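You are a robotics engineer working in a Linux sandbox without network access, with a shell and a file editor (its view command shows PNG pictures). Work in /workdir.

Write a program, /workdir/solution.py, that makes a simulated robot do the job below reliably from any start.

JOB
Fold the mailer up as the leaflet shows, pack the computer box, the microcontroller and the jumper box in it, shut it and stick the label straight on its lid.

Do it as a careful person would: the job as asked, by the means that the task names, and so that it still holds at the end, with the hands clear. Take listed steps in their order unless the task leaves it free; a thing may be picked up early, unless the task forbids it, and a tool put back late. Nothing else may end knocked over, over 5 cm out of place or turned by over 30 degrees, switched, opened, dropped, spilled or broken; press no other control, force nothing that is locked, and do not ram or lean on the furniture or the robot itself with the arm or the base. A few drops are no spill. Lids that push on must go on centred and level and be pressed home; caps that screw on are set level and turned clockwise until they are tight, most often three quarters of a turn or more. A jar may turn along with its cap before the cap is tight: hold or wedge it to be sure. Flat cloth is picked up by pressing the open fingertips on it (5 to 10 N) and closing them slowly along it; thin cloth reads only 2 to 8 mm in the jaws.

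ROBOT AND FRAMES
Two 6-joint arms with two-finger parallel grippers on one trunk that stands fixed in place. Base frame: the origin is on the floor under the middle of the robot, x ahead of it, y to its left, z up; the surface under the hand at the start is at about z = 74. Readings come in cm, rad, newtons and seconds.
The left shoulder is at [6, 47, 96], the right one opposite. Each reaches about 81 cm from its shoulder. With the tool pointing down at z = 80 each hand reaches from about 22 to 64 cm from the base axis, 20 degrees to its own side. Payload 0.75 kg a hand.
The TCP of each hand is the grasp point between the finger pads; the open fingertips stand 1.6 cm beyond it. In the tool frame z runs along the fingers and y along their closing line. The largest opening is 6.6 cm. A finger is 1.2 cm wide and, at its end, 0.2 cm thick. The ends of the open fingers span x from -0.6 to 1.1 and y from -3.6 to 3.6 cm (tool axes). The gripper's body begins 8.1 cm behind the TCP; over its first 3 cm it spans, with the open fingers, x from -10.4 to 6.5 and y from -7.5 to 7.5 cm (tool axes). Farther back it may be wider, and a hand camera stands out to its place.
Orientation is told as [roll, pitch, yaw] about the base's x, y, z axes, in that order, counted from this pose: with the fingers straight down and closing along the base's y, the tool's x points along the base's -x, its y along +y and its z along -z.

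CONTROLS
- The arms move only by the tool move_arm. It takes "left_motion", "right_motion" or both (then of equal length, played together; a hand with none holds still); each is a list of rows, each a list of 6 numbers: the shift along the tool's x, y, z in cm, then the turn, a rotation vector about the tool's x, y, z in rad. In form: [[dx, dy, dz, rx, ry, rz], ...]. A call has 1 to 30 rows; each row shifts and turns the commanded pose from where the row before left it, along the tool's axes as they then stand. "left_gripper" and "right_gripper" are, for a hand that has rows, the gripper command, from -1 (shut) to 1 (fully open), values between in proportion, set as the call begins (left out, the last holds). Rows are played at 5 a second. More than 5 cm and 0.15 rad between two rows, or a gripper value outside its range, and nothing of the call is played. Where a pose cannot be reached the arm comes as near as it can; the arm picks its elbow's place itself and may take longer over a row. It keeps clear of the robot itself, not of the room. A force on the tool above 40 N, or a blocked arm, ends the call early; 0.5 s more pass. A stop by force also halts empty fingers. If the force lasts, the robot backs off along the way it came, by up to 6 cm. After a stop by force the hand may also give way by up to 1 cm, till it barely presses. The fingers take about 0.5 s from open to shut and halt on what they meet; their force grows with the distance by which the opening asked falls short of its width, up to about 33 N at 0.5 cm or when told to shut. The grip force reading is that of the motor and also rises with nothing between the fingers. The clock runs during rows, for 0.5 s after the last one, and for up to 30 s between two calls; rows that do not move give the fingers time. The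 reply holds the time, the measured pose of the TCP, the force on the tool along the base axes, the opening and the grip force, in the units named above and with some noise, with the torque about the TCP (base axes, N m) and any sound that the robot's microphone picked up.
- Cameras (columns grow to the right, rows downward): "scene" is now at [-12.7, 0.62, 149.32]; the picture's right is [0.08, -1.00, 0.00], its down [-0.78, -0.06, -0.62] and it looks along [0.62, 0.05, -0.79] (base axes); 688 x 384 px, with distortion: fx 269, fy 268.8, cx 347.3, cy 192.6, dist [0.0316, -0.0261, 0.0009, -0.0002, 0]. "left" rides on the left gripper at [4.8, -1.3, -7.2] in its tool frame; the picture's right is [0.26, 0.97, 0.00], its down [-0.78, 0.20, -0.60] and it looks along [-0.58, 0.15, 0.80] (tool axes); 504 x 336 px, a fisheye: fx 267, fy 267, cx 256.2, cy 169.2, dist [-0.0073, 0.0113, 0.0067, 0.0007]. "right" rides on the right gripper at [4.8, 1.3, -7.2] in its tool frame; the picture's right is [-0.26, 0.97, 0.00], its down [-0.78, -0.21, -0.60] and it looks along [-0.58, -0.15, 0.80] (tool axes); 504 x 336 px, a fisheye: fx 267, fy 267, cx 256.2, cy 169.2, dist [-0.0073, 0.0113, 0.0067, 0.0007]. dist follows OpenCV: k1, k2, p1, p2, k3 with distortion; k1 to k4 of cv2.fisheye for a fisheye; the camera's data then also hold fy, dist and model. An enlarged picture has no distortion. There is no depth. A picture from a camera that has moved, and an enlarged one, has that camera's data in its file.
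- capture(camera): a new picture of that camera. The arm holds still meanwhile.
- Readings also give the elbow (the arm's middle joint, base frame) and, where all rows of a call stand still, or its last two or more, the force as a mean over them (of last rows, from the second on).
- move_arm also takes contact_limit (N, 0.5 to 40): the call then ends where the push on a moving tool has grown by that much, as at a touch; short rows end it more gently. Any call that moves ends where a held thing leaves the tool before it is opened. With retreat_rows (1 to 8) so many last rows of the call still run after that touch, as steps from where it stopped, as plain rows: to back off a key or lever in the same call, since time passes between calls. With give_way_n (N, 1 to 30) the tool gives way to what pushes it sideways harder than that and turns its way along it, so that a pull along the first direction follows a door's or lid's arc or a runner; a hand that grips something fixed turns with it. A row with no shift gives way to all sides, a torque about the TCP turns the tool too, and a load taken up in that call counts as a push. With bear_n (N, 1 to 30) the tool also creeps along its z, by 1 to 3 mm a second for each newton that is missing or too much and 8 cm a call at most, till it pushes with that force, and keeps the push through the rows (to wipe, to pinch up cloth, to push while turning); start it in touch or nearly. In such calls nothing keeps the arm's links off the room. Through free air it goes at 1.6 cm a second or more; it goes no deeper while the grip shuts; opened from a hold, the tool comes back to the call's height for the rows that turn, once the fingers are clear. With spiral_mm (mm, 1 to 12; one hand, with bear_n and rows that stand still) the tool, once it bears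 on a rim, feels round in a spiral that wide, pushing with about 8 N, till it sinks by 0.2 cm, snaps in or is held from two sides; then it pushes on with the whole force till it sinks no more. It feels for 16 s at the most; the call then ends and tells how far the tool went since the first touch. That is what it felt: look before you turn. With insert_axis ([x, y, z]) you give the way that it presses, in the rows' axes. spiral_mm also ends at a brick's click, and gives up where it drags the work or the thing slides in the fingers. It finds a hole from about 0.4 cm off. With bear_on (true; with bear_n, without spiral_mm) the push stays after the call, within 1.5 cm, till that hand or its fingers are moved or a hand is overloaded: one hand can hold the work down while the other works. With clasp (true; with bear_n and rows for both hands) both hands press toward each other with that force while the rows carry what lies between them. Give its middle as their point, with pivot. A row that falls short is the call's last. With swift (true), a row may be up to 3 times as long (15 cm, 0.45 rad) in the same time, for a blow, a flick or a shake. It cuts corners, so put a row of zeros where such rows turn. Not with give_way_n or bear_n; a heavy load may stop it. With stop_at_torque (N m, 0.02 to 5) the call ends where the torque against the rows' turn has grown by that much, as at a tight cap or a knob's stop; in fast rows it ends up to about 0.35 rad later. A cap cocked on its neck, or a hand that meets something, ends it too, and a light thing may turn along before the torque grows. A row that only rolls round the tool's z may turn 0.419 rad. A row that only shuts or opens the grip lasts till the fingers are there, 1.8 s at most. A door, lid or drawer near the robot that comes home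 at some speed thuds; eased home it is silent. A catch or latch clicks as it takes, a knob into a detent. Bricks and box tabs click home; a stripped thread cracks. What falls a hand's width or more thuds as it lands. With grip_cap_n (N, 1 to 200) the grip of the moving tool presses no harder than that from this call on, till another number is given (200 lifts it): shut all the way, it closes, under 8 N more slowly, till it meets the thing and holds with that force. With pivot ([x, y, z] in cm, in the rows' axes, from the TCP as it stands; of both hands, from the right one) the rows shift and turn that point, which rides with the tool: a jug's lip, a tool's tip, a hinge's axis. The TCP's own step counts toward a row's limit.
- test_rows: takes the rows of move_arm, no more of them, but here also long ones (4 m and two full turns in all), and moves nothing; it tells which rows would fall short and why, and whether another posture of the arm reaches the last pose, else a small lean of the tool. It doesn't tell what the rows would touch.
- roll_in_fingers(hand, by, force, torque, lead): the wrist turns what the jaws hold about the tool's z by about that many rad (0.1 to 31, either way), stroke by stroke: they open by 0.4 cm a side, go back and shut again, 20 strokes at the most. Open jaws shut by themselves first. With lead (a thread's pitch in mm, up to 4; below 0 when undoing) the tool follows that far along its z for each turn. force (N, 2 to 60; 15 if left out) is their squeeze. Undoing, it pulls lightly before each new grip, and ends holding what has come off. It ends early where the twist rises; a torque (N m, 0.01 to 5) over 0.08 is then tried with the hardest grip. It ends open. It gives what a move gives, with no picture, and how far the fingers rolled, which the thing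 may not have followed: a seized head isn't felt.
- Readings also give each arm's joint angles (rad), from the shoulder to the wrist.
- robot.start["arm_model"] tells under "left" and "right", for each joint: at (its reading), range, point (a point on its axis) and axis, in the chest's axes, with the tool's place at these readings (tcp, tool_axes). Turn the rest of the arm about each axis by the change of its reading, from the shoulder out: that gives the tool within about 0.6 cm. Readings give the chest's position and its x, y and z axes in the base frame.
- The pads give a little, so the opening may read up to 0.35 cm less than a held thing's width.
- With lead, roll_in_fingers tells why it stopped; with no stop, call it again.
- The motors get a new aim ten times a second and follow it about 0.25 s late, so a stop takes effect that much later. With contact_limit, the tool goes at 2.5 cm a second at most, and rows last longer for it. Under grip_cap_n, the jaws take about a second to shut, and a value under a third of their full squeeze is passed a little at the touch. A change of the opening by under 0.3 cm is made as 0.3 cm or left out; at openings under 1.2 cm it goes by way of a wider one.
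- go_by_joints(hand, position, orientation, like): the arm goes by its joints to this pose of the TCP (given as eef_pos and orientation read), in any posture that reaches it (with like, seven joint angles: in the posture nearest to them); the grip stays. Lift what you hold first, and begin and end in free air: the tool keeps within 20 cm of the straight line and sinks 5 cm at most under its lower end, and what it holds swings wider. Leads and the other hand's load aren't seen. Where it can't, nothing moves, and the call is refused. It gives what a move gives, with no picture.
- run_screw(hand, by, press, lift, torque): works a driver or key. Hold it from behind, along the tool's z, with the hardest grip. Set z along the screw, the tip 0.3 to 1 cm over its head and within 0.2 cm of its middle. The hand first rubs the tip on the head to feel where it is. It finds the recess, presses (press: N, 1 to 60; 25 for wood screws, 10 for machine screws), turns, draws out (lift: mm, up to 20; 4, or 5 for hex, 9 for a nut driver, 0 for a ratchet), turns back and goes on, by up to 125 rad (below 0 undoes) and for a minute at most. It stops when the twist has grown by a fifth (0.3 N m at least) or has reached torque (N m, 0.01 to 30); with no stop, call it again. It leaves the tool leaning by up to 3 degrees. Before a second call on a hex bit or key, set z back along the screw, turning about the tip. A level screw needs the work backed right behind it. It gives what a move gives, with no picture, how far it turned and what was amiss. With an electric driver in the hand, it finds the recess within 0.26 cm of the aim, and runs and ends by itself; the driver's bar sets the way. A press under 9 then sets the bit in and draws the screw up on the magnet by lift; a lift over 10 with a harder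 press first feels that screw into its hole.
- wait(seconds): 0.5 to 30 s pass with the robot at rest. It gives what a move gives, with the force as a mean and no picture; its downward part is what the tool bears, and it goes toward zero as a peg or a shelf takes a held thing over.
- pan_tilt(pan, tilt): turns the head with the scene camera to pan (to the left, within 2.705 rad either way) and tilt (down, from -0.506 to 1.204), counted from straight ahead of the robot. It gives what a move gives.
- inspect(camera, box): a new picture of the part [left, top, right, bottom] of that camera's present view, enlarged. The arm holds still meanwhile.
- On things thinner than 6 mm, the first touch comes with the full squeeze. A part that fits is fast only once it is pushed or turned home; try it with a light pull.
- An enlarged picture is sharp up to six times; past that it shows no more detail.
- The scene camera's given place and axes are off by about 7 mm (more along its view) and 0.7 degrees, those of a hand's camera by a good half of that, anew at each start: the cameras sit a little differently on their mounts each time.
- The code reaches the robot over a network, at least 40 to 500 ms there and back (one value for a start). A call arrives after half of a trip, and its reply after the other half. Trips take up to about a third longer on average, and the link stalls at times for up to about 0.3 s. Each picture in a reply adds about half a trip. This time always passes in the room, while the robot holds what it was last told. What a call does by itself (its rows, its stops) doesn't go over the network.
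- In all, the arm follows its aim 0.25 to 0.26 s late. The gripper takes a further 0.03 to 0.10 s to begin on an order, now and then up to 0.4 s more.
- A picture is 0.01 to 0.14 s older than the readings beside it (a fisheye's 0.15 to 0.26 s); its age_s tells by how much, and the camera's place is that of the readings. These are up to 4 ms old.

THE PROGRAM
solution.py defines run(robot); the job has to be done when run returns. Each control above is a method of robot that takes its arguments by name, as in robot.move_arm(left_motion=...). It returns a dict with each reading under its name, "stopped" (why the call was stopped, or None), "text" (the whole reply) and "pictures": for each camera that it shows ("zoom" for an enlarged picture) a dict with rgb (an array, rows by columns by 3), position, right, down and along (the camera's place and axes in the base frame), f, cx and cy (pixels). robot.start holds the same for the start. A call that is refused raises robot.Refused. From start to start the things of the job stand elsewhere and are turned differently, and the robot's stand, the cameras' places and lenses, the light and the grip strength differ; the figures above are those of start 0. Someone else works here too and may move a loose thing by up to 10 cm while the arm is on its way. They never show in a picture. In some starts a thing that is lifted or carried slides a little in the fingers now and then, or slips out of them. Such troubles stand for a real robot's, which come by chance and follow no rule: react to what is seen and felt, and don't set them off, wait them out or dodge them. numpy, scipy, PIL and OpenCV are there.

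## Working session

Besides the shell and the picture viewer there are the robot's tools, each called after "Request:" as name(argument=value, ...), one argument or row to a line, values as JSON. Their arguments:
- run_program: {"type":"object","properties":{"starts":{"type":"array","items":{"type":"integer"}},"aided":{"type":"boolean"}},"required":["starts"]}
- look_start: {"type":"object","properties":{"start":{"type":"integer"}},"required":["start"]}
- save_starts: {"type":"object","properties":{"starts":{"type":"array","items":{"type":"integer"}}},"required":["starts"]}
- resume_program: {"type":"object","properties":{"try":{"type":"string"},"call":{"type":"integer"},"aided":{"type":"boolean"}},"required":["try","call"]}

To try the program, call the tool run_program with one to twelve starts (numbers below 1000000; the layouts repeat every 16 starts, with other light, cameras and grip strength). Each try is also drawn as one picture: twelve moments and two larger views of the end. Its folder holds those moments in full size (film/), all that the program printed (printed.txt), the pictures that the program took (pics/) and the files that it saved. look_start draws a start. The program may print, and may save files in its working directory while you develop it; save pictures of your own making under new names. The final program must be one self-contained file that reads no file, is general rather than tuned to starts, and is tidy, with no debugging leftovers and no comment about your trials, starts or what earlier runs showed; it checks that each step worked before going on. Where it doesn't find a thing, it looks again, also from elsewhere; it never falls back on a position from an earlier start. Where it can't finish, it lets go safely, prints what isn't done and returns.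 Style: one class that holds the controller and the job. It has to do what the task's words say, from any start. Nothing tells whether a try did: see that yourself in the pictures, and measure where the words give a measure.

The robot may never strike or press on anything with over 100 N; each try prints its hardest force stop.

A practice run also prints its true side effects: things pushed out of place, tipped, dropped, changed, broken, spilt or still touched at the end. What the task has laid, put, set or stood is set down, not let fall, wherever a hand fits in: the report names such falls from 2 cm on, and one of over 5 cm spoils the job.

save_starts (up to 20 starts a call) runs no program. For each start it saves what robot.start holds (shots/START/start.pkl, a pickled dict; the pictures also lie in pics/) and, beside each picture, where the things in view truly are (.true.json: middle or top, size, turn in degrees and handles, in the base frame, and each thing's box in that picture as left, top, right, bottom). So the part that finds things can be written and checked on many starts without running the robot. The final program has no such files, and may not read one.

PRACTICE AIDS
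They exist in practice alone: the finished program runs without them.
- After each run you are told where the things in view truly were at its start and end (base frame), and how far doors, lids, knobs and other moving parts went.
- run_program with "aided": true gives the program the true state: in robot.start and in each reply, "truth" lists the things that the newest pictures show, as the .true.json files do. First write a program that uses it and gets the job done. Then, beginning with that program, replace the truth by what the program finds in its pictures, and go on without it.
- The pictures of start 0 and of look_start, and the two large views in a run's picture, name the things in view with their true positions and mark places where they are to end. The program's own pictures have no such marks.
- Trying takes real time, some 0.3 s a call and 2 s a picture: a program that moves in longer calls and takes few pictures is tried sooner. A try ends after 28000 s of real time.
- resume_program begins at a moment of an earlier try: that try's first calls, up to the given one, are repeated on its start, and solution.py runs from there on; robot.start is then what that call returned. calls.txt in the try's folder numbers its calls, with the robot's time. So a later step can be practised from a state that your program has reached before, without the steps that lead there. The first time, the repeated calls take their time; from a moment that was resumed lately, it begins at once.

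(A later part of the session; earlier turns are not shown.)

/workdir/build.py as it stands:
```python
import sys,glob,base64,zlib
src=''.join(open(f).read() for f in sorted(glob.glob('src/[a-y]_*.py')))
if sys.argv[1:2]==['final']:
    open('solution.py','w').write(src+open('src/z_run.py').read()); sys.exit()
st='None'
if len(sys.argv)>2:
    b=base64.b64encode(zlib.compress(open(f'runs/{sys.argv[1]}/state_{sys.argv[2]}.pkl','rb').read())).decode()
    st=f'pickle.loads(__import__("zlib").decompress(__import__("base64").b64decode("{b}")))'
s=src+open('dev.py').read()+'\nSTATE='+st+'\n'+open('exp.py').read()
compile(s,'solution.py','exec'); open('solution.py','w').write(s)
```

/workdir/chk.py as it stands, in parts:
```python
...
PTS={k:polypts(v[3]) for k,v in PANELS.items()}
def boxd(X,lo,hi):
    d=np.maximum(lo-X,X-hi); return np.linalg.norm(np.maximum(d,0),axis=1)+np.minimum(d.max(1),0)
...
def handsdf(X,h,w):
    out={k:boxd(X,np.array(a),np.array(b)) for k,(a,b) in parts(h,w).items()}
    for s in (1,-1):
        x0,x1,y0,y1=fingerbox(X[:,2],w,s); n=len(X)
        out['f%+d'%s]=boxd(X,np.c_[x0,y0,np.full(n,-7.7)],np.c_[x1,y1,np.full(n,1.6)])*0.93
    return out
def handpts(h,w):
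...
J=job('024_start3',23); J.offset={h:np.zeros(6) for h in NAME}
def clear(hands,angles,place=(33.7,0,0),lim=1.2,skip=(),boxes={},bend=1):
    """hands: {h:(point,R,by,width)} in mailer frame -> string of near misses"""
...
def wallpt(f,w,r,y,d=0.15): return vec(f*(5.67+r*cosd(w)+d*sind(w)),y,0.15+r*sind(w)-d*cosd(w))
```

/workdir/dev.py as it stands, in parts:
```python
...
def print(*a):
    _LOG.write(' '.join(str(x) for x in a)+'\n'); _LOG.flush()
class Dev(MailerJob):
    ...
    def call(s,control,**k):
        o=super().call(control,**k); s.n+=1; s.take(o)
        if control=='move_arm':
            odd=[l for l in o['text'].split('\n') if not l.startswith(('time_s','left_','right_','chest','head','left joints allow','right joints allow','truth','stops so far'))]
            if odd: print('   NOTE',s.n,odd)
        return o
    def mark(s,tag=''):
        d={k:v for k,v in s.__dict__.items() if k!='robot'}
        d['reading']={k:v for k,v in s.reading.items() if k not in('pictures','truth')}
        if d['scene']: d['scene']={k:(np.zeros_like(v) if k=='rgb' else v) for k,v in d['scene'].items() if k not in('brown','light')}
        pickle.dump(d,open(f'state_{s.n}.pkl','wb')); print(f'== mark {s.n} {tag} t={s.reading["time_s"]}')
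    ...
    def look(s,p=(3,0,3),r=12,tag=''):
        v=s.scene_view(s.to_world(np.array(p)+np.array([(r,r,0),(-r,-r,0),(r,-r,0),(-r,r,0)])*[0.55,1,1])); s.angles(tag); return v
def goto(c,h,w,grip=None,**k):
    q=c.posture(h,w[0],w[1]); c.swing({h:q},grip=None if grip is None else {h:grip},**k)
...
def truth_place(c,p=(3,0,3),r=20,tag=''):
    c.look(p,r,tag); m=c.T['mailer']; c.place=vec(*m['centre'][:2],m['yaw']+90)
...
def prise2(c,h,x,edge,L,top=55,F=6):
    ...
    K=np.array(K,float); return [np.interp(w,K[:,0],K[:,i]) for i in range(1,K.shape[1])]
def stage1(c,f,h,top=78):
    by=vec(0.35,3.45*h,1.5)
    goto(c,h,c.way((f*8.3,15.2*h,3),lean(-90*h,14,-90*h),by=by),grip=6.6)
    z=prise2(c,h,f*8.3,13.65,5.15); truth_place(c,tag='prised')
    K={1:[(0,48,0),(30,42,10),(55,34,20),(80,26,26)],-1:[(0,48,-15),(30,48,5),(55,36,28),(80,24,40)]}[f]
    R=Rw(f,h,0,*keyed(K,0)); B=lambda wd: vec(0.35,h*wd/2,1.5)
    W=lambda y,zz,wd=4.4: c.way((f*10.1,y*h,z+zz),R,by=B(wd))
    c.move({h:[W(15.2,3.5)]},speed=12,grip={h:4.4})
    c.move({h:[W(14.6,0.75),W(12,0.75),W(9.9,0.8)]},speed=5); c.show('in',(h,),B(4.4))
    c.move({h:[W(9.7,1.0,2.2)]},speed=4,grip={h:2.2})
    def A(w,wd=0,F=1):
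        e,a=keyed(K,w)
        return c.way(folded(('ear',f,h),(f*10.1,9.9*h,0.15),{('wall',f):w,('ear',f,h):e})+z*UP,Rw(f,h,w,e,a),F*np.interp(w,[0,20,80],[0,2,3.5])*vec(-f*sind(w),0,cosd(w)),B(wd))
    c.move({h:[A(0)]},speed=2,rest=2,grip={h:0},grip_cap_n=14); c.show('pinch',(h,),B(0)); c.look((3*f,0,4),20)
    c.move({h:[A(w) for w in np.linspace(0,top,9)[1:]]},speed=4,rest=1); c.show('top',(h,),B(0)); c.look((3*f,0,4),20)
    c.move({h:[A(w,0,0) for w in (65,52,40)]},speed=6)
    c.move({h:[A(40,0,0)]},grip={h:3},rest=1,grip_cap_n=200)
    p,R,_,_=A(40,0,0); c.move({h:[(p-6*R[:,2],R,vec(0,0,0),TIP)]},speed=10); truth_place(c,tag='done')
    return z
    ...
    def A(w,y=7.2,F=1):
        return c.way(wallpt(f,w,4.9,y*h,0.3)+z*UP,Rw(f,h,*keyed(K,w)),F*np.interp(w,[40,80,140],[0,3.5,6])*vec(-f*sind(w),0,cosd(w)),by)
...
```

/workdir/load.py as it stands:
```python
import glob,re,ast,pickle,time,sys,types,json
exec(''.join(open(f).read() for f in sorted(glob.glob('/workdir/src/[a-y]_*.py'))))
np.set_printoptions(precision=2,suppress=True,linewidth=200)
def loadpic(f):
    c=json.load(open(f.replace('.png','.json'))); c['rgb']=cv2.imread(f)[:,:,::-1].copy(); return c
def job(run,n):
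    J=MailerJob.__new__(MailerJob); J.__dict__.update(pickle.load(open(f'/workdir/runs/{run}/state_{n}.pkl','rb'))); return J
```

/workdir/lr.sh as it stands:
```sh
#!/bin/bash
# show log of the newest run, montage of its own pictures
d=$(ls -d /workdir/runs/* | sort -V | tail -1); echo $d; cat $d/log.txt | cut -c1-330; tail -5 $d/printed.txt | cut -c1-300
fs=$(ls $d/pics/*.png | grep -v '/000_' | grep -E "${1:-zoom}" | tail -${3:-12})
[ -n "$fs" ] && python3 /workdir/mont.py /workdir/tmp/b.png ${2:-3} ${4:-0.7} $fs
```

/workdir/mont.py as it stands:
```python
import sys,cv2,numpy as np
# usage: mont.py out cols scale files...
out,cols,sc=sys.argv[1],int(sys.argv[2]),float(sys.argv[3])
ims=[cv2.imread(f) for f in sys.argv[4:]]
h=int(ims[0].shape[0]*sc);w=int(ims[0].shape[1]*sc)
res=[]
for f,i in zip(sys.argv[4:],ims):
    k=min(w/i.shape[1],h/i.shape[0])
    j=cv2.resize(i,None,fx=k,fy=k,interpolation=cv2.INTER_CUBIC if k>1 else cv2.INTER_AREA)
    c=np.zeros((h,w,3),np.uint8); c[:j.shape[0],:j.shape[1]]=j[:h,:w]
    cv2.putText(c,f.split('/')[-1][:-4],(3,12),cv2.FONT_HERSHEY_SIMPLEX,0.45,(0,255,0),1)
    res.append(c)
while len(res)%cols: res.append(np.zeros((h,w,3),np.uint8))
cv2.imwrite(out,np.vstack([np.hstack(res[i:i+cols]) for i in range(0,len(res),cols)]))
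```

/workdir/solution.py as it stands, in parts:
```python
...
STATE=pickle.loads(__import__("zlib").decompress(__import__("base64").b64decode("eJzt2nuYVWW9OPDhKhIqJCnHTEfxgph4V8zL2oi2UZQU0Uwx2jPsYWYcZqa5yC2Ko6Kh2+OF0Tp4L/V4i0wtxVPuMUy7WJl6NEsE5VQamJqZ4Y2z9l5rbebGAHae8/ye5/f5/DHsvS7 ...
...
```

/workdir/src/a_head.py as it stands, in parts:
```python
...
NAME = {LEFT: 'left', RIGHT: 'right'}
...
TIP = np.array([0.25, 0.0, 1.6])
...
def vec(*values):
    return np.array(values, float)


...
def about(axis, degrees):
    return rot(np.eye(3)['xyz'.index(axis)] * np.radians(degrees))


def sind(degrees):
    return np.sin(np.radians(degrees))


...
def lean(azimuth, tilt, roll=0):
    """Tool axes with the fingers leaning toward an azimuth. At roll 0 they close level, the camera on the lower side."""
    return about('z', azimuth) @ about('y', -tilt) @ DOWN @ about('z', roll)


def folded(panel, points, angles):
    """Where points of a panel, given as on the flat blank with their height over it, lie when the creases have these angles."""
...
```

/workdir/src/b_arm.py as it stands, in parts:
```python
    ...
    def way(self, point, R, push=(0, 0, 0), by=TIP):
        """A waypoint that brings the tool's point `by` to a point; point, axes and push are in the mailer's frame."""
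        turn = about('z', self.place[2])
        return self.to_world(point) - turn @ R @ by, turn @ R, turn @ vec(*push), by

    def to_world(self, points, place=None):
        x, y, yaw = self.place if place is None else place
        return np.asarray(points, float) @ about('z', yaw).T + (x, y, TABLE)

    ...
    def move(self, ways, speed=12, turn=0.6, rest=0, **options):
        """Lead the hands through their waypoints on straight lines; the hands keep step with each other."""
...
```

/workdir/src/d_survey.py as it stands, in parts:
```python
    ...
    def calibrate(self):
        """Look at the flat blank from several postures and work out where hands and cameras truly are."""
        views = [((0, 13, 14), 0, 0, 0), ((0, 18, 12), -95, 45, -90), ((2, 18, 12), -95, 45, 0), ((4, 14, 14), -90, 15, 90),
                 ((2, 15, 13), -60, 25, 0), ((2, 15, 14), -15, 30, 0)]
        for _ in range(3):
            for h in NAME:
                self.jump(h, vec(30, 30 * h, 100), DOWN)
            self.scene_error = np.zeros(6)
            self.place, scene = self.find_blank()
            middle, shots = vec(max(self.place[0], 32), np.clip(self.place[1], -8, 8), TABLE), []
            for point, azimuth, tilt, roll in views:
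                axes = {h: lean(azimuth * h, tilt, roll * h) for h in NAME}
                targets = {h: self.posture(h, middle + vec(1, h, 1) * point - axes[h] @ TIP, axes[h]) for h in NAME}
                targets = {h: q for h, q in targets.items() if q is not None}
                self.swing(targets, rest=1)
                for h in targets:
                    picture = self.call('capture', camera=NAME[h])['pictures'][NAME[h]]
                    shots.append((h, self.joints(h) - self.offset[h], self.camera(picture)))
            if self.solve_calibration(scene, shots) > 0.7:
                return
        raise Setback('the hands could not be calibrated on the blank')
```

```bash
cd /workdir && ./lr.sh zoom 5 25 0.42
```

```text
/workdir/runs/034_start9
[32] pinned t=40.7 | r tip[-1.18 -3.9   0.48] d[ 0.02  0.04 -0.08] F[-4. -8. 23.] w4.48
   [33]  mailer [33.5, 3.1, 74.1] -4.0 0 {}
[35] land t=45.6 | l tip[ 8.13 14.54 -0.01] d[-0.15  0.08 -0.03] F[-8.  8. 14.] w6.59
[36] edge t=47.9 | l tip[ 8.12 13.68 -0.07] d[-0.19  0.01 -0.1 ] F[-5. 10.  5.] w6.59
[37] top t=52.0 | l tip[ 8.27 11.78  4.09] d[-0.01  0.3  -0.15] F[0. 5. 0.] w6.59
   [39] prised mailer [33.5, 3.1, 74.1] -4.0 0 {'Lback ear': 21.5}
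[41] in t=57.6 | l tip[10.11 10.05  0.67] d[ 0.04  0.14 -0.12] F[-5.  4.  2.] w4.41
[43] pinch t=59.9 | l tip[10.14  9.43  1.14] d[ 0.04 -0.   -0.04] F[ 1. -2.  4.] w0.25
   [44]  mailer [33.5, 3.2, 74.1] -4.0 0 {'Lback ear': 44.4}
[45] top t=64.3 | l tip[ 5.99 10.    4.18] d[ 0.04  0.24 -0.42] F[ 6.  0. -8.] w0.25
   [46]  mailer [33.4, 3.3, 74.2] -3.0 0 {'back': 74.3, 'Lback ear': 27.8}
   [50] done mailer [33.4, 3.3, 74.1] -3.0 0 {'back': 31.0, 'Lback ear': 23.2}
== mark 50  t=69.3
[53] land t=74.6 | l tip[-8.43 14.55  0.02] d[-0.13  0.09  0.01] F[-3.  6. 11.] w6.59
[54] edge t=76.9 | l tip[-8.5  13.66  0.03] d[-0.21  0.01 -0.01] F[-2. 11.  3.] w6.59
[55] top t=80.9 | l tip[-8.5  11.87  4.01] d[-0.18  0.39 -0.27] F[-2.  6. -0.] w6.59
   [57] prised mailer [33.4, 3.3, 74.1] -3.0 0 {'back': 30.8, 'Lfront ear': 20.9}
[59] in t=86.5 | l tip[-10.44  10.31   0.75] d[-0.29  0.41 -0.08] F[-3.  4.  2.] w4.41
[61] pinch t=89.4 | l tip[-10.18   9.42   1.27] d[-0.07 -0.    0.05] F[-0. -1.  2.] w0.21
   [62]  mailer [33.4, 3.3, 74.1] -3.0 0 {'back': 30.8, 'front': 1.6, 'Lfront ear': 46.4}
[63] top t=93.3 | l tip[-5.9   9.98  4.73] d[0.13 0.2  0.1 ] F[-6.  2.  1.] w0.3
   [64]  mailer [33.4, 3.3, 74.1] -3.0 0 {'back': 30.8, 'front': 72.2, 'Lfront ear': 26.9}
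   [68] done mailer [33.4, 3.3, 74.1] -3.0 0 {'back': 30.8, 'front': 34.9, 'Lfront ear': 23.6}
== mark 68  t=97.9
[73] pinned t=105.7 | r tip[  0.13 -14.91   0.67] d[ 0.04 -0.01 -0.05] F[-1. -1. 16.] w6.57
   [74]  mailer [33.2, 3.2, 74.2] -3.0 0 {'Rwall top': 0.7, 'Lfront ear': 23.6, 'Lback ear': 23.1}
== mark 74  t=105.7
[76] in t=110.5 | l tip[10.18  7.64  1.89] d[ 0.01  0.43 -0.16] F[-3.  4.  2.] w6.59
   [77]  mailer [33.2, 3.2, 74.3] -3.0 1 {'Rwall top': 0.7, 'Router': 0.7, 'back': 30.1, 'Lback ear': 23.8}
[78] w65 t=112.9 | l tip[8.04 7.37 4.84] d[0.03 0.2  0.34] F[ 1. -1.  2.] w6.59
   [79]  mailer [33.1, 3.0, 76.3] -2.0 10 {'Rwall top': 5.2, 'Router': 5.2, 'back': 36.9, 'Lback ear': 23.3}
[80] w95 t=115.2 | l tip[5.34 7.46 4.84] d[-0.18  0.26 -0.23] F[ 4.  0. -2.] w6.59
   [81]  mailer [32.6, 2.9, 77.3] -1.0 15 {'Rwall top': 8.1, 'Router': 6.5, 'back': 36.0, 'Linner': -1.7, 'Lwall top': -2.2, 'Louter': -6.9, 'Lback ear': 23.2}
[82] w138 t=117.9 | l tip[2.79 8.45 3.1 ] d[ 0.58  1.1  -0.45] F[ 8.  7. -4.] w6.59
   [83]  mailer [31.0, 3.4, 76.5] 5.0 11 {'Rwall top': 5.5, 'Router': 5.6, 'Linner': 3.3, 'Lwall top': 3.8, 'Lfront ear': 23.4, 'Louter': -32.9, 'Lback ear': 23.2}
   [85]  mailer [31.0, 3.3, 76.6] 5.0 12 {'Rwall top': 5.5, 'Router': 5.7, 'Linner': 3.3, 'Lwall top': 3.8, 'Lfront ear': 23.4, 'Louter': -33.4, 'Lback ear': 23.2}
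   [87] done mailer [31.0, 3.5, 75.0] 5.0 5 {'Rwall top': 0.8, 'Router': 3.3, 'Rback ear': 1.2, 'Rfront ear': 1.1, 'Louter': -11.9, 'Lback ear': 23.0, 'Llid wing': 1.4}
== mark 87  t=133.2
   NOTE 89 ["left hand out of reach, approached as far as the arm can: row 3 (row 3: the arm would meet the robot's body; short by 0.4 cm and 0.017 rad)"]
   NOTE 90 ["left hand out of reach, approached as far as the arm can: row 1 (row 1: the arm would meet the robot's body; short by 1.0 cm and 0.017 rad)"]
[90] in t=137.6 | l tip[-7.99 18.01  5.8 ] d[0. 0. 0.] F[1. 0. 2.] w6.59
   [91]  mailer [31.0, 3.5, 75.0] 5.0 5 {'Rwall top': 0.8, 'Router': 3.3, 'Rback ear': 1.2, 'Rfront ear': 1.1, 'Lfront ear': 23.3, 'Louter': -11.7}
   NOTE 92 ["left hand out of reach, approached as far as the arm can: row 1 (row 1: the arm would meet the robot's body; short by 0.8 cm and 0.017 rad)"]
[92] w65 t=138.7 | l tip[-8.1  17.8   5.82] d[0. 0. 0.] F[0. 1. 2.] w6.59
   [93]  mailer [31.0, 3.5, 75.0] 5.0 5 {'Rwall top': 0.8, 'Router': 3.3, 'Rback ear': 1.2, 'Rfront ear': 1.1, 'Lfront ear': 23.3, 'Louter': -11.7}
   NOTE 94 ["left hand out of reach, approached as far as the arm can: row 3 (row 3: the arm would meet the robot's body; short by 0.5 cm and 0.035 rad)"]
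[94] w95 t=140.2 | l tip[-8.16 16.17  5.9 ] d[0. 0. 0.] F[-2.  3.  2.] w6.59
   [95]  mailer [31.0, 3.5, 75.0] 5.0 5 {'Rwall top': 0.8, 'Router': 3.3, 'Rback ear': 1.2, 'Rfront ear': 1.1, 'Lfront ear': 23.3, 'Louter': -11.7, 'Lback ear': 23.0}
[96] w138 t=145.0 | l tip[-1.32  7.24  3.57] d[ 0.87  0.19 -0.12] F[-2.  3.  2.] w6.59
   [97]  mailer [31.0, 3.5, 75.0] 5.0 5 {'Rwall top': 0.7, 'Router': 3.3, 'Rback ear': 1.2, 'Rfront ear': 1.1, 'Lfront ear': 23.3, 'Louter': -11.6, 'Lback ear': 23.0}
   [99]  mailer [31.0, 3.5, 75.0] 5.0 4 {'Rwall top': 0.7, 'Router': 3.3, 'Rback ear': 1.1, 'Rfront ear': 1.1, 'Lfront ear': 23.3, 'Louter': -11.6, 'Lback ear': 23.0}
   NOTE 100 ["left hand out of reach, approached as far as the arm can: row 5 (row 5: the arm would meet the robot's body; short by 0.8 cm and 0.07 rad)"]
   [101] done mailer [31.0, 3.5, 75.0] 5.0 4 {'Rwall top': 0.7, 'Router': 3.3, 'Rback ear': 1.1, 'Rfront ear': 1.1, 'front': 34.4, 'Lfront ear': 22.8, 'Louter': -11.5, 'Lback ear': 23.0}
== mark 101  t=157.9
```

View /workdir/tmp/b.png

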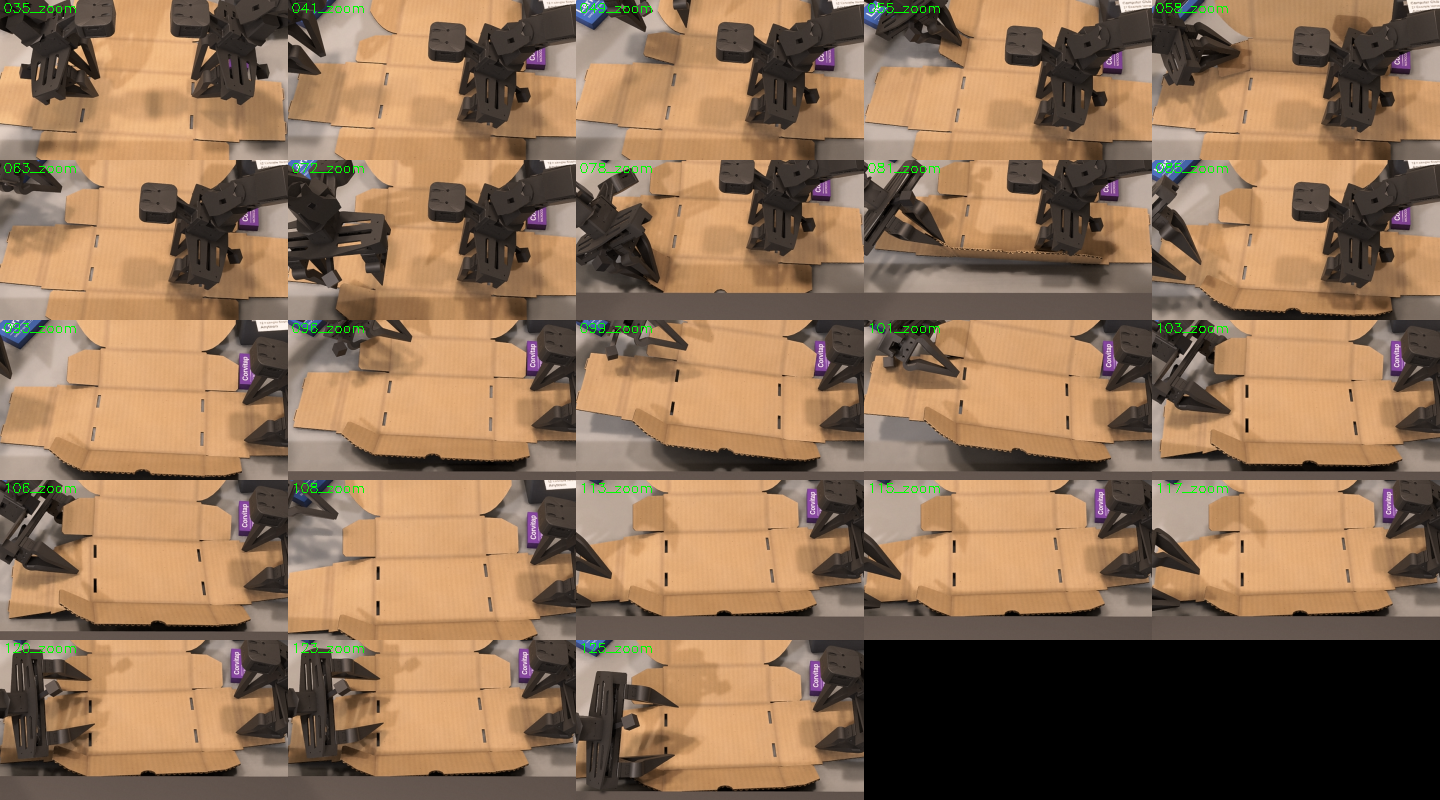

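```bash
cd /workdir && python3 - <<'E'
s=open('dev.py').read()
s=s.replace("    c.move({h:[A(w,0,0) for w in (65,52,40)]},speed=6)\n","    if hook: return hook(A)\n    c.move({h:[A(w,0,0) for w in (65,52,40)]},speed=6)\n").replace("def stage1(c,f,h,top=78):","def stage1(c,f,h,top=78,hook=None):")
open('dev.py','w').write(s)
E
cat > exp.py <<'E'
def run(robot):
    c=Dev(robot,STATE); h=1; f=-1
    c.move({h:c.way((0,20*h,9),lean(-90*h,30,-90*h))})
    def hook(A):
        c.mark()
        for t,r in ((10,40),(30,44),(60,48),(120,52)):
            for _ in range(max(1,t//30)): c.call('wait',seconds=min(t,30))
            c.look((-5,0,4),16,'held')
            c.move({h:[A(w,0,0) for w in (65,r)]},speed=6)
            c.move({h:[A(r,0,0)]},grip={h:4},rest=3); c.look((-5,0,4),16,f'rest after {t}')
            c.move({h:[A(r,0,0)]},grip={h:0},rest=4)
            c.move({h:[A(w) for w in (60,70,78)]},speed=4,rest=1)
        c.look((0,0,4),24)
    stage1(c,f,h,hook=hook)
E
python3 build.py 034_start9 50
```

```text
(no output)
```

Request:
resume_program(
  try="034_start9",
  call=50,
  aided=true,
)

```text
start 9: the program ran to its end; ended at 357 s after 47 calls; force stops 0; side effects: parcel is still touched; picture: runs/035_start9/film.png
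truly, at the start (base frame, cm): mailer middle [32.7, 7.8, 74.1], turned -99.0 degrees; computer box middle [52.4, 25.5, 74.8], turned -31.0 degrees; mailer inside top [33.1, 7.7, 74.3], turned -99.0 degrees; microcontroller middle [42.0, -11.7, 74.8], turned -8.0 degrees; jumper box middle [65.5, 31.0, 74.8], turned -8.0 degrees; label middle [47.4, -18.1, 81.6], turned -85.0 degrees; mailer right inner wall middle [29.9, -10.9, 74.1], turned to 0.0 degrees (shut 90.0, open 0.0); mailer right wall top middle [30.4, -7.5, 74.1], turned to 0.0 degrees (shut 90.0, open 0.0); mailer right outer wall middle [30.9, -4.1, 74.1], turned to -0.0 degrees (shut 90.0, open 0.0); mailer right back ear middle [39.6, -4.4, 74.1], turned to 0.0 degrees (shut 90.0, open 0.0); mailer right front ear middle [22.5, -1.8, 74.1], turned to -0.0 degrees (shut 90.0, open 0.0); mailer right lid wing middle [48.5, -4.7, 74.1], turned to 0.0 degrees (shut 90.0, open 0.0); label feeder middle [53.5, -17.5, 77.7], turned -85.0 degrees; mailer back wall middle [41.4, 6.5, 74.1], turned to -0.0 degrees (shut 90.0, open 0.0); mailer front wall middle [24.0, 9.1, 74.1], turned to 0.0 degrees (shut 90.0, open 0.0); mailer lid middle [49.9, 5.2, 74.1], turned to -0.0 degrees (shut 90.0, open 0.0)
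truly, at the end (base frame, cm): mailer middle [33.4, 3.4, 74.1], turned -93.0 degrees; computer box middle [52.4, 25.5, 74.8], turned -31.0 degrees; mailer inside top [33.8, 3.4, 74.3], turned -93.0 degrees; microcontroller middle [42.1, -12.8, 74.8], turned -4.0 degrees; jumper box middle [65.5, 31.0, 74.8], turned -8.0 degrees; label middle [47.4, -18.1, 81.6], turned -85.0 degrees; mailer left front ear middle [25.4, 14.9, 74.3], turned to 2.8 degrees (shut 90.0, open 0.0); mailer left outer wall middle [34.1, 15.4, 74.2], turned to 0.0 degrees (shut 90.0, open 0.0); mailer right outer wall middle [32.8, -8.6, 74.2], turned to 0.1 degrees (shut 90.0, open 0.0); mailer front wall middle [24.7, 3.9, 74.2], turned to 0.0 degrees (shut 90.0, open 0.0); mailer left wall top middle [34.3, 18.9, 74.2], turned to -0.0 degrees (shut 90.0, open 0.0); mailer right front ear middle [24.2, -7.1, 74.2], turned to 0.1 degrees (shut 90.0, open 0.0); mailer back wall middle [41.8, 3.0, 75.8], turned to 30.5 degrees (shut 90.0, open 0.0); mailer left inner wall middle [34.5, 22.3, 74.2], turned to -0.0 degrees (shut 90.0, open 0.0); mailer right wall top middle [32.6, -12.0, 74.2], turned to -0.0 degrees (shut 90.0, open 0.0); mailer right back ear middle [41.1, -8.0, 75.7], turned to 0.2 degrees (shut 90.0, open 0.0)
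truly, parts that move: mailer right inner wall turns from 90 (shut) to 0 (open) degrees: 0 at the start, 0 to 0 on the way, -0 at the end; mailer right wall top turns from 90 (shut) to 0 (open) degrees: 0 at the start, 0 to 0 on the way, -0 at the end; mailer right outer wall turns from 90 (shut) to 0 (open) degrees: -0 at the start, -0 to 0.2 on the way, 0.1 at the end; mailer right back ear turns from 90 (shut) to 0 (open) degrees: 0 at the start, 0 to 0.3 on the way, 0.2 at the end; mailer right front ear turns from 90 (shut) to 0 (open) degrees: -0 at the start, -0 to 0.2 on the way, 0.1 at the end; mailer right lid wing turns from 90 (shut) to 0 (open) degrees: 0 at the start, 0 to 0 on the way, 0 at the end; mailer back wall turns from 90 (shut) to 0 (open) degrees: -0 at the start, -0 to 74.3 on the way, 30.5 at the end; mailer front wall turns from 90 (shut) to 0 (open) degrees: 0 at the start, 0 to 0.1 on the way, 0 at the end
```

```bash
cd /workdir && ./lr.sh zoom 5 25 0.42
```

```text
/workdir/runs/035_start9
[53] land t=74.6 | l tip[-8.43 14.55  0.02] d[-0.13  0.09  0.01] F[-3.  7. 10.] w6.59
[54] edge t=76.9 | l tip[-8.55 13.62  0.04] d[-0.26 -0.03  0.  ] F[-2. 11.  5.] w6.59
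[55] top t=80.9 | l tip[-8.69 11.38  3.98] d[-0.42 -0.05 -0.26] F[-2.  1. -3.] w6.59
   [57] prised mailer [33.4, 3.3, 74.1] -3.0 0 {'back': 30.7, 'Lfront ear': 2.5}
[59] in t=86.7 | l tip[-10.42  10.24   0.8 ] d[-0.28  0.35 -0.03] F[-2.  3.  3.] w4.41
[61] pinch t=89.2 | l tip[-10.12   9.33   1.36] d[-0.02 -0.1   0.14] F[ 0. -1.  1.] w0.0
   [62]  mailer [33.4, 3.3, 74.1] -3.0 0 {'back': 30.7, 'Lfront ear': 2.5}
[63] top t=92.9 | l tip[-5.46 10.05  4.84] d[0.55 0.26 0.21] F[-4.  1.  2.] w0.0
   [64]  mailer [33.4, 3.3, 74.1] -3.0 0 {'back': 30.7, 'Lfront ear': 2.5}
== mark 64  t=92.9
   [66] held mailer [33.4, 3.3, 74.1] -3.0 0 {'back': 30.7, 'Lfront ear': 2.5}
   [69] rest after 10 mailer [33.4, 3.3, 74.1] -3.0 0 {'back': 30.7, 'Lfront ear': 2.5}
   [73] held mailer [33.4, 3.4, 74.1] -3.0 0 {'back': 30.7, 'Lfront ear': 2.6}
   [76] rest after 30 mailer [33.4, 3.4, 74.1] -3.0 0 {'back': 30.7, 'Lfront ear': 2.6}
   [81] held mailer [33.4, 3.4, 74.1] -3.0 0 {'back': 30.6, 'Lfront ear': 2.6}
   [84] rest after 60 mailer [33.4, 3.4, 74.1] -3.0 0 {'back': 30.6, 'Lfront ear': 2.6}
   [91] held mailer [33.4, 3.4, 74.1] -3.0 0 {'back': 30.5, 'Lfront ear': 2.8}
   [94] rest after 120 mailer [33.4, 3.4, 74.1] -3.0 0 {'back': 30.5, 'Lfront ear': 2.8}
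   [97]  mailer [33.4, 3.4, 74.1] -3.0 0 {'back': 30.5, 'Lfront ear': 2.8}
```

```bash
cd /workdir && python3 - <<'E'
s=open('dev.py').read()
s=s.replace("""    goto(c,h,c.way((f*8.3,15.2*h,3),lean(-90*h,14,-90*h),by=by),grip=6.6)
    z=prise2(c,h,f*8.3,13.65,5.15); truth_place(c,tag='prised')
    K={1""","""    for _ in range(3):
        goto(c,h,c.way((f*8.3,15.2*h,3),lean(-90*h,14,-90*h),by=by),grip=6.6)
        z=prise2(c,h,f*8.3,13.65,5.15,F=7); truth_place(c,tag='prised')
        if c.T['mailer %s %s ear'%(NAME[h],'back' if f>0 else 'front')]['now']>14: break
    K={1""")
open('dev.py','w').write(s)
E
python3 build.py 034_start9 50
```

```text
(no output)
```

Request:
resume_program(
  try="034_start9",
  call=50,
  aided=true,
)

```text
start 9: the program ran to its end; ended at 357 s after 47 calls; force stops 0; side effects: parcel is still touched; parcel left front ear is still touched; picture: runs/036_start9/film.png
truly, at the start (base frame, cm): mailer middle [32.7, 7.8, 74.1], turned -99.0 degrees; computer box middle [52.4, 25.5, 74.8], turned -31.0 degrees; mailer inside top [33.1, 7.7, 74.3], turned -99.0 degrees; microcontroller middle [42.0, -11.7, 74.8], turned -8.0 degrees; jumper box middle [65.5, 31.0, 74.8], turned -8.0 degrees; label middle [47.4, -18.1, 81.6], turned -85.0 degrees; mailer right inner wall middle [29.9, -10.9, 74.1], turned to 0.0 degrees (shut 90.0, open 0.0); mailer right wall top middle [30.4, -7.5, 74.1], turned to 0.0 degrees (shut 90.0, open 0.0); mailer right outer wall middle [30.9, -4.1, 74.1], turned to -0.0 degrees (shut 90.0, open 0.0); mailer right back ear middle [39.6, -4.4, 74.1], turned to 0.0 degrees (shut 90.0, open 0.0); mailer right front ear middle [22.5, -1.8, 74.1], turned to -0.0 degrees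 (shut 90.0, open 0.0); mailer right lid wing middle [48.5, -4.7, 74.1], turned to 0.0 degrees (shut 90.0, open 0.0); label feeder middle [53.5, -17.5, 77.7], turned -85.0 degrees; mailer back wall middle [41.4, 6.5, 74.1], turned to -0.0 degrees (shut 90.0, open 0.0); mailer front wall middle [24.0, 9.1, 74.1], turned to 0.0 degrees (shut 90.0, open 0.0); mailer lid middle [49.9, 5.2, 74.1], turned to -0.0 degrees (shut 90.0, open 0.0)
truly, at the end (base frame, cm): mailer middle [33.6, 3.4, 74.1], turned -94.0 degrees; computer box middle [52.4, 25.5, 74.8], turned -31.0 degrees; mailer inside top [34.0, 3.4, 74.3], turned -94.0 degrees; microcontroller middle [42.1, -12.8, 74.8], turned -4.0 degrees; jumper box middle [65.5, 31.0, 74.8], turned -8.0 degrees; label middle [47.4, -18.1, 81.6], turned -85.0 degrees; mailer left front ear middle [28.8, 14.6, 77.3], turned to 22.7 degrees (shut 90.0, open 0.0); mailer front wall middle [27.1, 3.9, 77.1], turned to 73.4 degrees (shut 90.0, open 0.0); mailer right outer wall middle [32.8, -8.5, 74.2], turned to 0.2 degrees (shut 90.0, open 0.0); mailer right front ear middle [26.3, -7.1, 77.0], turned to 0.1 degrees (shut 90.0, open 0.0); mailer left outer wall middle [34.5, 15.4, 74.2], turned to 0.0 degrees (shut 90.0, open 0.0); mailer left wall top middle [34.7, 18.9, 74.2], turned to -0.0 degrees (shut 90.0, open 0.0); mailer back wall middle [42.0, 2.8, 75.7], turned to 30.2 degrees (shut 90.0, open 0.0); mailer left inner wall middle [35.0, 22.3, 74.2], turned to -0.0 degrees (shut 90.0, open 0.0); mailer right wall top middle [32.5, -12.0, 74.2], turned to -0.1 degrees (shut 90.0, open 0.0); mailer right back ear middle [41.1, -8.1, 75.7], turned to 0.2 degrees (shut 90.0, open 0.0)
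truly, parts that move: mailer right inner wall turns from 90 (shut) to 0 (open) degrees: 0 at the start, 0 to 0 on the way, -0 at the end; mailer right wall top turns from 90 (shut) to 0 (open) degrees: 0 at the start, -0.1 to 0 on the way, -0.1 at the end; mailer right outer wall turns from 90 (shut) to 0 (open) degrees: -0 at the start, -0 to 0.3 on the way, 0.2 at the end; mailer right back ear turns from 90 (shut) to 0 (open) degrees: 0 at the start, 0 to 0.3 on the way, 0.2 at the end; mailer right front ear turns from 90 (shut) to 0 (open) degrees: -0 at the start, -0 to 0.2 on the way, 0.1 at the end; mailer right lid wing turns from 90 (shut) to 0 (open) degrees: 0 at the start, 0 to 0 on the way, 0 at the end; mailer back wall turns from 90 (shut) to 0 (open) degrees: -0 at the start, -0 to 31 on the way, 30.2 at the end; mailer front wall turns from 90 (shut) to 0 (open) degrees: 0 at the start, 0 to 76.4 on the way, 73.4 at the end
```

```bash
cd /workdir && ./lr.sh zoom 5 25 0.42
```

```text
/workdir/runs/036_start9
[53] land t=74.5 | l tip[-8.48 14.66 -0.01] d[-0.17  0.2  -0.03] F[-4.  8. 18.] w6.59
[54] edge t=76.8 | l tip[-8.59 13.71 -0.03] d[-0.3   0.05 -0.05] F[-2. 10.  2.] w6.59
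[55] top t=80.9 | l tip[-8.56 12.01  3.85] d[-0.23  0.53 -0.4 ] F[0. 8. 1.] w6.59
   [57] prised mailer [33.4, 3.3, 74.1] -3.0 0 {'back': 30.7, 'Lfront ear': 20.1}
[59] in t=86.7 | l tip[-10.37  10.29   0.81] d[-0.23  0.39  0.01] F[-3.  4.  2.] w4.41
[61] pinch t=89.2 | l tip[-10.1    9.43   1.23] d[0.01 0.   0.04] F[ 1. -0.  2.] w0.21
   [62]  mailer [33.4, 3.3, 74.1] -3.0 0 {'back': 30.6, 'front': 0.9, 'Lfront ear': 46.7}
[63] top t=92.9 | l tip[-6.03  9.99  4.69] d[0.   0.22 0.1 ] F[-5.  2.  3.] w0.4
   [64]  mailer [33.4, 3.3, 74.1] -3.0 0 {'back': 30.6, 'front': 68.8, 'Lfront ear': 28.7}
== mark 64  t=92.9
   [66] held mailer [33.4, 3.3, 74.1] -3.0 0 {'back': 30.6, 'front': 74.5, 'Lfront ear': 25.3}
   [69] rest after 10 mailer [33.4, 3.3, 74.1] -3.0 0 {'back': 30.6, 'front': 38.9, 'Lfront ear': 23.1}
   [73] held mailer [33.5, 3.4, 74.1] -3.0 0 {'back': 30.5, 'front': 76.4, 'Lfront ear': 24.7}
   [76] rest after 30 mailer [33.5, 3.4, 74.1] -3.0 0 {'back': 30.5, 'front': 42.9, 'Lfront ear': 23.2}
   [81] held mailer [33.5, 3.4, 74.1] -4.0 0 {'back': 30.3, 'front': 76.1, 'Lfront ear': 23.4}
   [84] rest after 60 mailer [33.5, 3.4, 74.1] -4.0 0 {'back': 30.3, 'front': 43.5, 'Lfront ear': 23.2}
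   [91] held mailer [33.6, 3.4, 74.1] -4.0 0 {'back': 30.2, 'front': 76.1, 'Lfront ear': 22.9}
   [94] rest after 120 mailer [33.6, 3.4, 74.1] -4.0 0 {'back': 30.2, 'front': 43.5, 'Lfront ear': 23.3}
   [97]  mailer [33.6, 3.4, 74.1] -4.0 0 {'back': 30.2, 'front': 73.4, 'Lfront ear': 22.7}
```

```bash
cd /workdir && cat > t3.py <<'E'
from chk import *
import itertools
def first(h,pt,R,wd,f,other,keys,ws=range(70,142,4)):
    p=vec(*pt)-R@TIP
    for w in ws:
        A={('wall',f):w,('wall',-f):other}
        for k in keys:
            X=(folded(k,PTS[k],A)-p)@R
            for part,v in handsdf(X,h,wd).items():
                if v.min()<0.35: return w,part
    return 150,''
h=-1
res=[]
for x,y,az,tilt,roll,wd in itertools.product((-3,-2),(-5,-6),(90,75,60,45),(38,43,48),(0,180),(4.5,)):
    R=lean(az,tilt,roll); pt=(x,y,0.3+0.5*sind(tilt)); p=vec(*pt)-R@TIP
    hp={k:v@R.T+p for k,v in handpts(h,wd).items()}
    low=min(X[:,2].min() for k,X in hp.items() if k[0]!='f')
    if low<1.4: continue
    J.place=vec(32,0,0); deck=min(boxd(J.to_world(X),vec(-50,-60,77.2),vec(17.8,60,83.2)).min() for X in hp.values())
    res.append((first(h,pt,R,wd,1,0,(('wall',1),('ear',1,-1))),first(h,pt,R,wd,1,0,('lid','tuck')),first(h,pt,R,wd,1,0,(('wing',-1),)),(x,y,az,tilt,roll),round(low,1),round(deck,1)))
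res.sort(key=lambda r:-(min(r[0][0],140)*2+min(r[1][0],140)+min(r[2][0],140)*0.7))
for r in res[:22]: print(*r)
E
python3 t3.py
```

```text
(150, '') (130, 'cam') (126, 'cam') (-3, -6, 45, 43, 180) 1.9 -2.5
(150, '') (130, 'cam') (122, 'cam') (-3, -6, 60, 43, 180) 1.9 -0.6
(150, '') (126, 'cam') (126, 'cam') (-3, -5, 45, 43, 180) 1.9 -2.5
(150, '') (122, 'd405') (130, 'rail') (-3, -6, 45, 48, 0) 2.1 -1.1
(150, '') (126, 'cam') (122, 'cam') (-3, -6, 45, 38, 180) 3.2 -2.9
(150, '') (126, 'cam') (122, 'cam') (-2, -6, 45, 43, 180) 1.9 -2.0
(150, '') (126, 'cam') (118, 'rail') (-3, -6, 75, 43, 180) 1.9 1.2
(150, '') (126, 'cam') (118, 'cam') (-2, -6, 60, 43, 180) 1.9 0.4
(150, '') (122, 'cam') (122, 'rail') (-3, -5, 60, 43, 180) 1.9 -0.6
(150, '') (122, 'cam') (122, 'cam') (-3, -5, 45, 38, 180) 3.2 -2.9
(150, '') (122, 'cam') (122, 'rail') (-3, -6, 60, 38, 180) 3.2 -0.3
(150, '') (122, 'd405') (122, 'rail') (-3, -6, 60, 48, 0) 2.1 -0.3
(150, '') (122, 'cam') (122, 'cam') (-2, -5, 45, 43, 180) 1.9 -2.0
(150, '') (118, 'd405') (126, 'rail') (-3, -5, 45, 48, 0) 2.1 -1.1
(150, '') (122, 'cam') (118, 'rail') (-3, -5, 60, 38, 180) 3.2 -0.3
(150, '') (122, 'cam') (118, 'cam') (-2, -6, 45, 38, 180) 3.2 -2.4
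(150, '') (118, 'd405') (122, 'd405') (-2, -6, 45, 48, 0) 2.1 -0.1
(150, '') (118, 'cam') (118, 'cam') (-2, -5, 45, 38, 180) 3.2 -2.4
(150, '') (118, 'd405') (114, 'd405') (-2, -6, 60, 48, 0) 2.1 0.7
(150, '') (114, 'd405') (118, 'rail') (-3, -5, 60, 48, 0) 2.1 -0.3
(150, '') (114, 'd405') (118, 'd405') (-3, -5, 45, 43, 0) 3.0 -0.7
(150, '') (114, 'd405') (118, 'd405') (-3, -6, 45, 43, 0) 3.0 -0.7
```

```bash
cd /workdir && cat > t2.py <<'E'
from chk import *
def Rw(f,h,psi,e,a): return about('y',-f*psi)@about('x',h*e)@about('z',-f*h*a)@lean(-90*h,90,-90*h)
for h,f,place in ((1,1,(32,0,0)),(1,-1,(33.7,2,0)),(-1,-1,(33.7,2,0))):
  print('---',h,f,place)
  PIN=((-3,-5*h,0.6),lean(77*h,41,180),TIP,4.5) if f>0 else ((2.6,-4.5*h,0.35),lean(0,12,180),TIP,5)
  if f>0: path=((0,48,0,4.4),(30,42,10,0.3),(55,34,20,0.3),(78,26,26,0.3))
  else: path=((0,48,-15,4.4),(0,50,-15,0.3),(30,48,5,0.3),(55,36,28,0.3),(78,24,40,0.3))
  for w,e,a,wd in path:
    A={('wall',f):w,('ear',f,h):e}
    if f<0: A['wall',1]=81
    by=vec(0.35,h*wd/2*(w==0),1.5)
    H={h:(folded(('ear',f,h),(f*10.1,9.9*h,0.15),A),Rw(f,h,w,e,a),by,wd),-h:PIN}
    print(w,wd,clear(H,A,place=place,skip=('base',('ear',f,h)),lim=1.0).replace('f+1','f').replace('f-1','F'))
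  print('S2')
  if f>0: path=((22,22,34,10),(60,35,18,18),(90,50,0,30),(115,70,-12,28),(140,85,-18,28))
  else: path=((24,15,36,0),(60,40,22,20),(90,55,10,38),(115,58,5,40),(140,62,0,42))
  for w,psi,e,a in path:
    A={('wall',f):max(w,32),('ear',f,h):22 if w<80 else 0,('wall',-f):0 if f>0 else 81,('ear',-f,h):10}
    by=vec(0.35,3.3*h,1.5)
    H={h:(wallpt(f,w,4.9,7.2*h),Rw(f,h,psi,e,a),by,6.6),-h:PIN}
    print(w,clear(H,A,place=place,skip=('base',),lim=1.0).replace('f+1','f').replace('f-1','F'))
E
python3 t2.py
```

```text
--- 1 1 (32, 0, 0)
0 4.4 l[1.2 0.6 -0.4]  | r[2.3 0.3 0.5] F/(wall,-1):0.1 rail/DECK:1.5 | hands 14.1 F/f
30 0.3 l[1.8 0.5 -1.4]  | r[2.3 0.3 0.5] F/(wall,-1):0.1 rail/DECK:1.5 | hands 15.8 F/f
55 0.3 l[2.1 0.6 -2.0] F/(wall,1):0.9 f/(wall,1):0.9 | r[2.3 0.3 0.5] F/(wall,-1):0.1 rail/DECK:1.5 | hands 15.5 F/f
78 0.3 l[2.4 0.7 -2.6] f/(wall,1):0.9 F/(wall,1):0.9 | r[2.3 0.3 0.5] F/(wall,-1):0.1 rail/DECK:1.5 | hands 15.1 F/f
S2
22 l[1.7 0.7 -1.1] f/(ear,1,1):-0.6 f/(wing,1):-0.2 f/(wall,1):-0.0 f/lid:0.7 | r[2.3 0.3 0.5] F/(wall,-1):0.1 rail/DECK:1.5 | hands 11.8 F/f
60 l[1.7 1.0 -1.5] f/(wall,1):-0.4 f/(ear,1,1):-0.4 f/(wing,1):0.3 f/lid:0.4 | r[2.3 0.3 0.5] F/(wall,-1):0.1 rail/DECK:1.5 | hands 12.1 F/cam
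90 l[1.5 1.2 -1.7] f/(wall,1):-0.1 f/(ear,1,1):-0.0 rail/(wing,1):0.4 F/(wing,1):0.6 f/lid:0.8 f/(wing,1):1.0 | r[2.3 0.3 0.5] F/(wall,-1):0.1 rail/DECK:1.5 | hands 12.8 F/cam
115 l[1.5 1.1 -2.2] F/(wing,1):-0.1 f/(wall,1):-0.0 f/(ear,1,1):0.0 f/lid:0.9 | r[2.3 0.3 0.5] rail/(wing,-1):-0.9 F/(wall,-1):0.1 f/(wing,-1):0.2 cam/(wing,-1):0.4 cam/lid:0.6 rail/DECK:1.5 | hands 12.4 f/f
140 l[1.6 1.1 -2.5] F/(wing,1):-0.7 f/(wall,1):-0.0 f/(ear,1,1):0.1 f/lid:0.9 | r[2.3 0.3 0.5] rail/(wing,-1):-1.2 f/(wing,-1):-1.2 body/(wing,-1):-0.7 f/lid:-0.6 f/(wall,1):0.1 F/(wall,-1):0.1 cam/(wing,-1):0.2 f/(ear,1,-1):0.3 F/(wing,-1):0.7 F/lid:1.0 rail/DECK:1.5 | hands 11.6 f/f
--- 1 -1 (33.7, 2, 0)
0 4.4 l[1.5 0.7 -0.6] f/(wall,-1):0.9 | r[-0.2 0.9 -2.0] cam/lid:0.4 cam/(wing,-1):0.5 | hands 5.3 rail/rail
0 0.3 l[1.5 0.7 -0.6] f/(wall,-1):0.9 F/(wall,-1):1.0 | r[-0.2 0.9 -2.0] cam/lid:0.4 cam/(wing,-1):0.5 | hands 5.8 rail/rail
30 0.3 l[1.4 0.8 -0.3]  | r[-0.2 0.9 -2.0] cam/lid:0.4 cam/(wing,-1):0.5 | hands 7.1 rail/rail
55 0.3 l[1.6 0.7 -0.1] F/(wall,-1):0.8 f/(wall,-1):0.8 | r[-0.2 0.9 -2.0] cam/lid:0.4 cam/(wing,-1):0.5 | hands 8.2 F/rail
78 0.3 l[1.5 0.7 0.4] f/(wall,-1):0.8 F/(wall,-1):0.8 | r[-0.2 0.9 -2.0] cam/lid:0.4 cam/(wing,-1):0.5 | hands 7.3 F/rail
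S2
24 l[1.9 0.8 -0.8] f/(ear,-1,1):-1.2 f/(wall,-1):-0.3 | r[-0.2 0.9 -2.0] cam/lid:0.4 cam/(wing,-1):0.5 | hands 3.7 F/rail
60 l[2.2 0.8 -0.7] f/(wall,-1):-0.4 f/(ear,-1,1):-0.4 | r[-0.2 0.9 -2.0] cam/lid:0.4 cam/(wing,-1):0.5 | hands 1.8 F/rail
90 l[2.5 0.6 -0.5] f/(wall,-1):-0.2 f/(ear,-1,1):-0.1 | r[-0.2 0.9 -2.0] cam/lid:0.4 cam/(wing,-1):0.5 | hands 2.4 F/rail
115 l[2.5 0.6 -0.4] f/(wall,-1):-0.2 f/(ear,-1,1):-0.1 | r[-0.2 0.9 -2.0] cam/lid:0.4 cam/(wing,-1):0.5 | hands 3.1 F/rail
140 l[2.6 0.6 -0.4] f/(wall,-1):-0.3 f/(ear,-1,1):-0.0 | r[-0.2 0.9 -2.0] F/(wall,-1):0.3 f/(wall,-1):0.3 cam/lid:0.4 cam/(wing,-1):0.5 f/(ear,-1,-1):0.6 | hands 4.5 F/rail
--- -1 -1 (33.7, 2, 0)
0 4.4 r[1.4 0.7 -0.5] F/(wall,-1):0.9 | l[-0.3 0.8 -2.0] cam/lid:0.4 cam/(wing,1):0.5 | hands 5.2 rail/f
0 0.3 r[1.4 0.7 -0.5] F/(wall,-1):0.9 f/(wall,-1):1.0 | l[-0.3 0.8 -2.0] cam/lid:0.4 cam/(wing,1):0.5 | hands 5.8 rail/rail
30 0.3 r[1.4 0.8 -0.2]  | l[-0.3 0.8 -2.0] cam/lid:0.4 cam/(wing,1):0.5 | hands 7.1 rail/rail
55 0.3 r[1.6 0.7 -0.0] f/(wall,-1):0.8 F/(wall,-1):0.8 | l[-0.3 0.8 -2.0] cam/lid:0.4 cam/(wing,1):0.5 | hands 8.4 rail/f
78 0.3 r[1.5 0.7 0.5] F/(wall,-1):0.8 f/(wall,-1):0.8 | l[-0.3 0.8 -2.0] cam/lid:0.4 cam/(wing,1):0.5 | hands 7.5 rail/f
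S2
24 r[1.9 0.7 -0.7] F/(ear,-1,-1):-1.2 F/(wall,-1):-0.3 | l[-0.3 0.8 -2.0] cam/lid:0.4 cam/(wing,1):0.5 | hands 3.6 rail/f
60 r[2.3 0.8 -0.6] F/(wall,-1):-0.4 F/(ear,-1,-1):-0.4 | l[-0.3 0.8 -2.0] cam/lid:0.4 cam/(wing,1):0.5 | hands 1.9 rail/f
90 r[2.6 0.5 -0.5] F/(wall,-1):-0.2 F/(ear,-1,-1):-0.1 | l[-0.3 0.8 -2.0] cam/lid:0.4 cam/(wing,1):0.5 | hands 2.5 rail/f
115 r[2.6 0.5 -0.4] F/(wall,-1):-0.3 F/(ear,-1,-1):-0.1 | l[-0.3 0.8 -2.0] cam/lid:0.4 cam/(wing,1):0.5 | hands 3.3 rail/f
140 r[2.6 0.5 -0.4] F/(wall,-1):-0.3 F/(ear,-1,-1):-0.0 | l[-0.3 0.8 -2.0] F/(wall,-1):0.3 f/(wall,-1):0.3 cam/lid:0.4 cam/(wing,1):0.5 F/(ear,-1,1):0.6 | hands 4.8 rail/f
```

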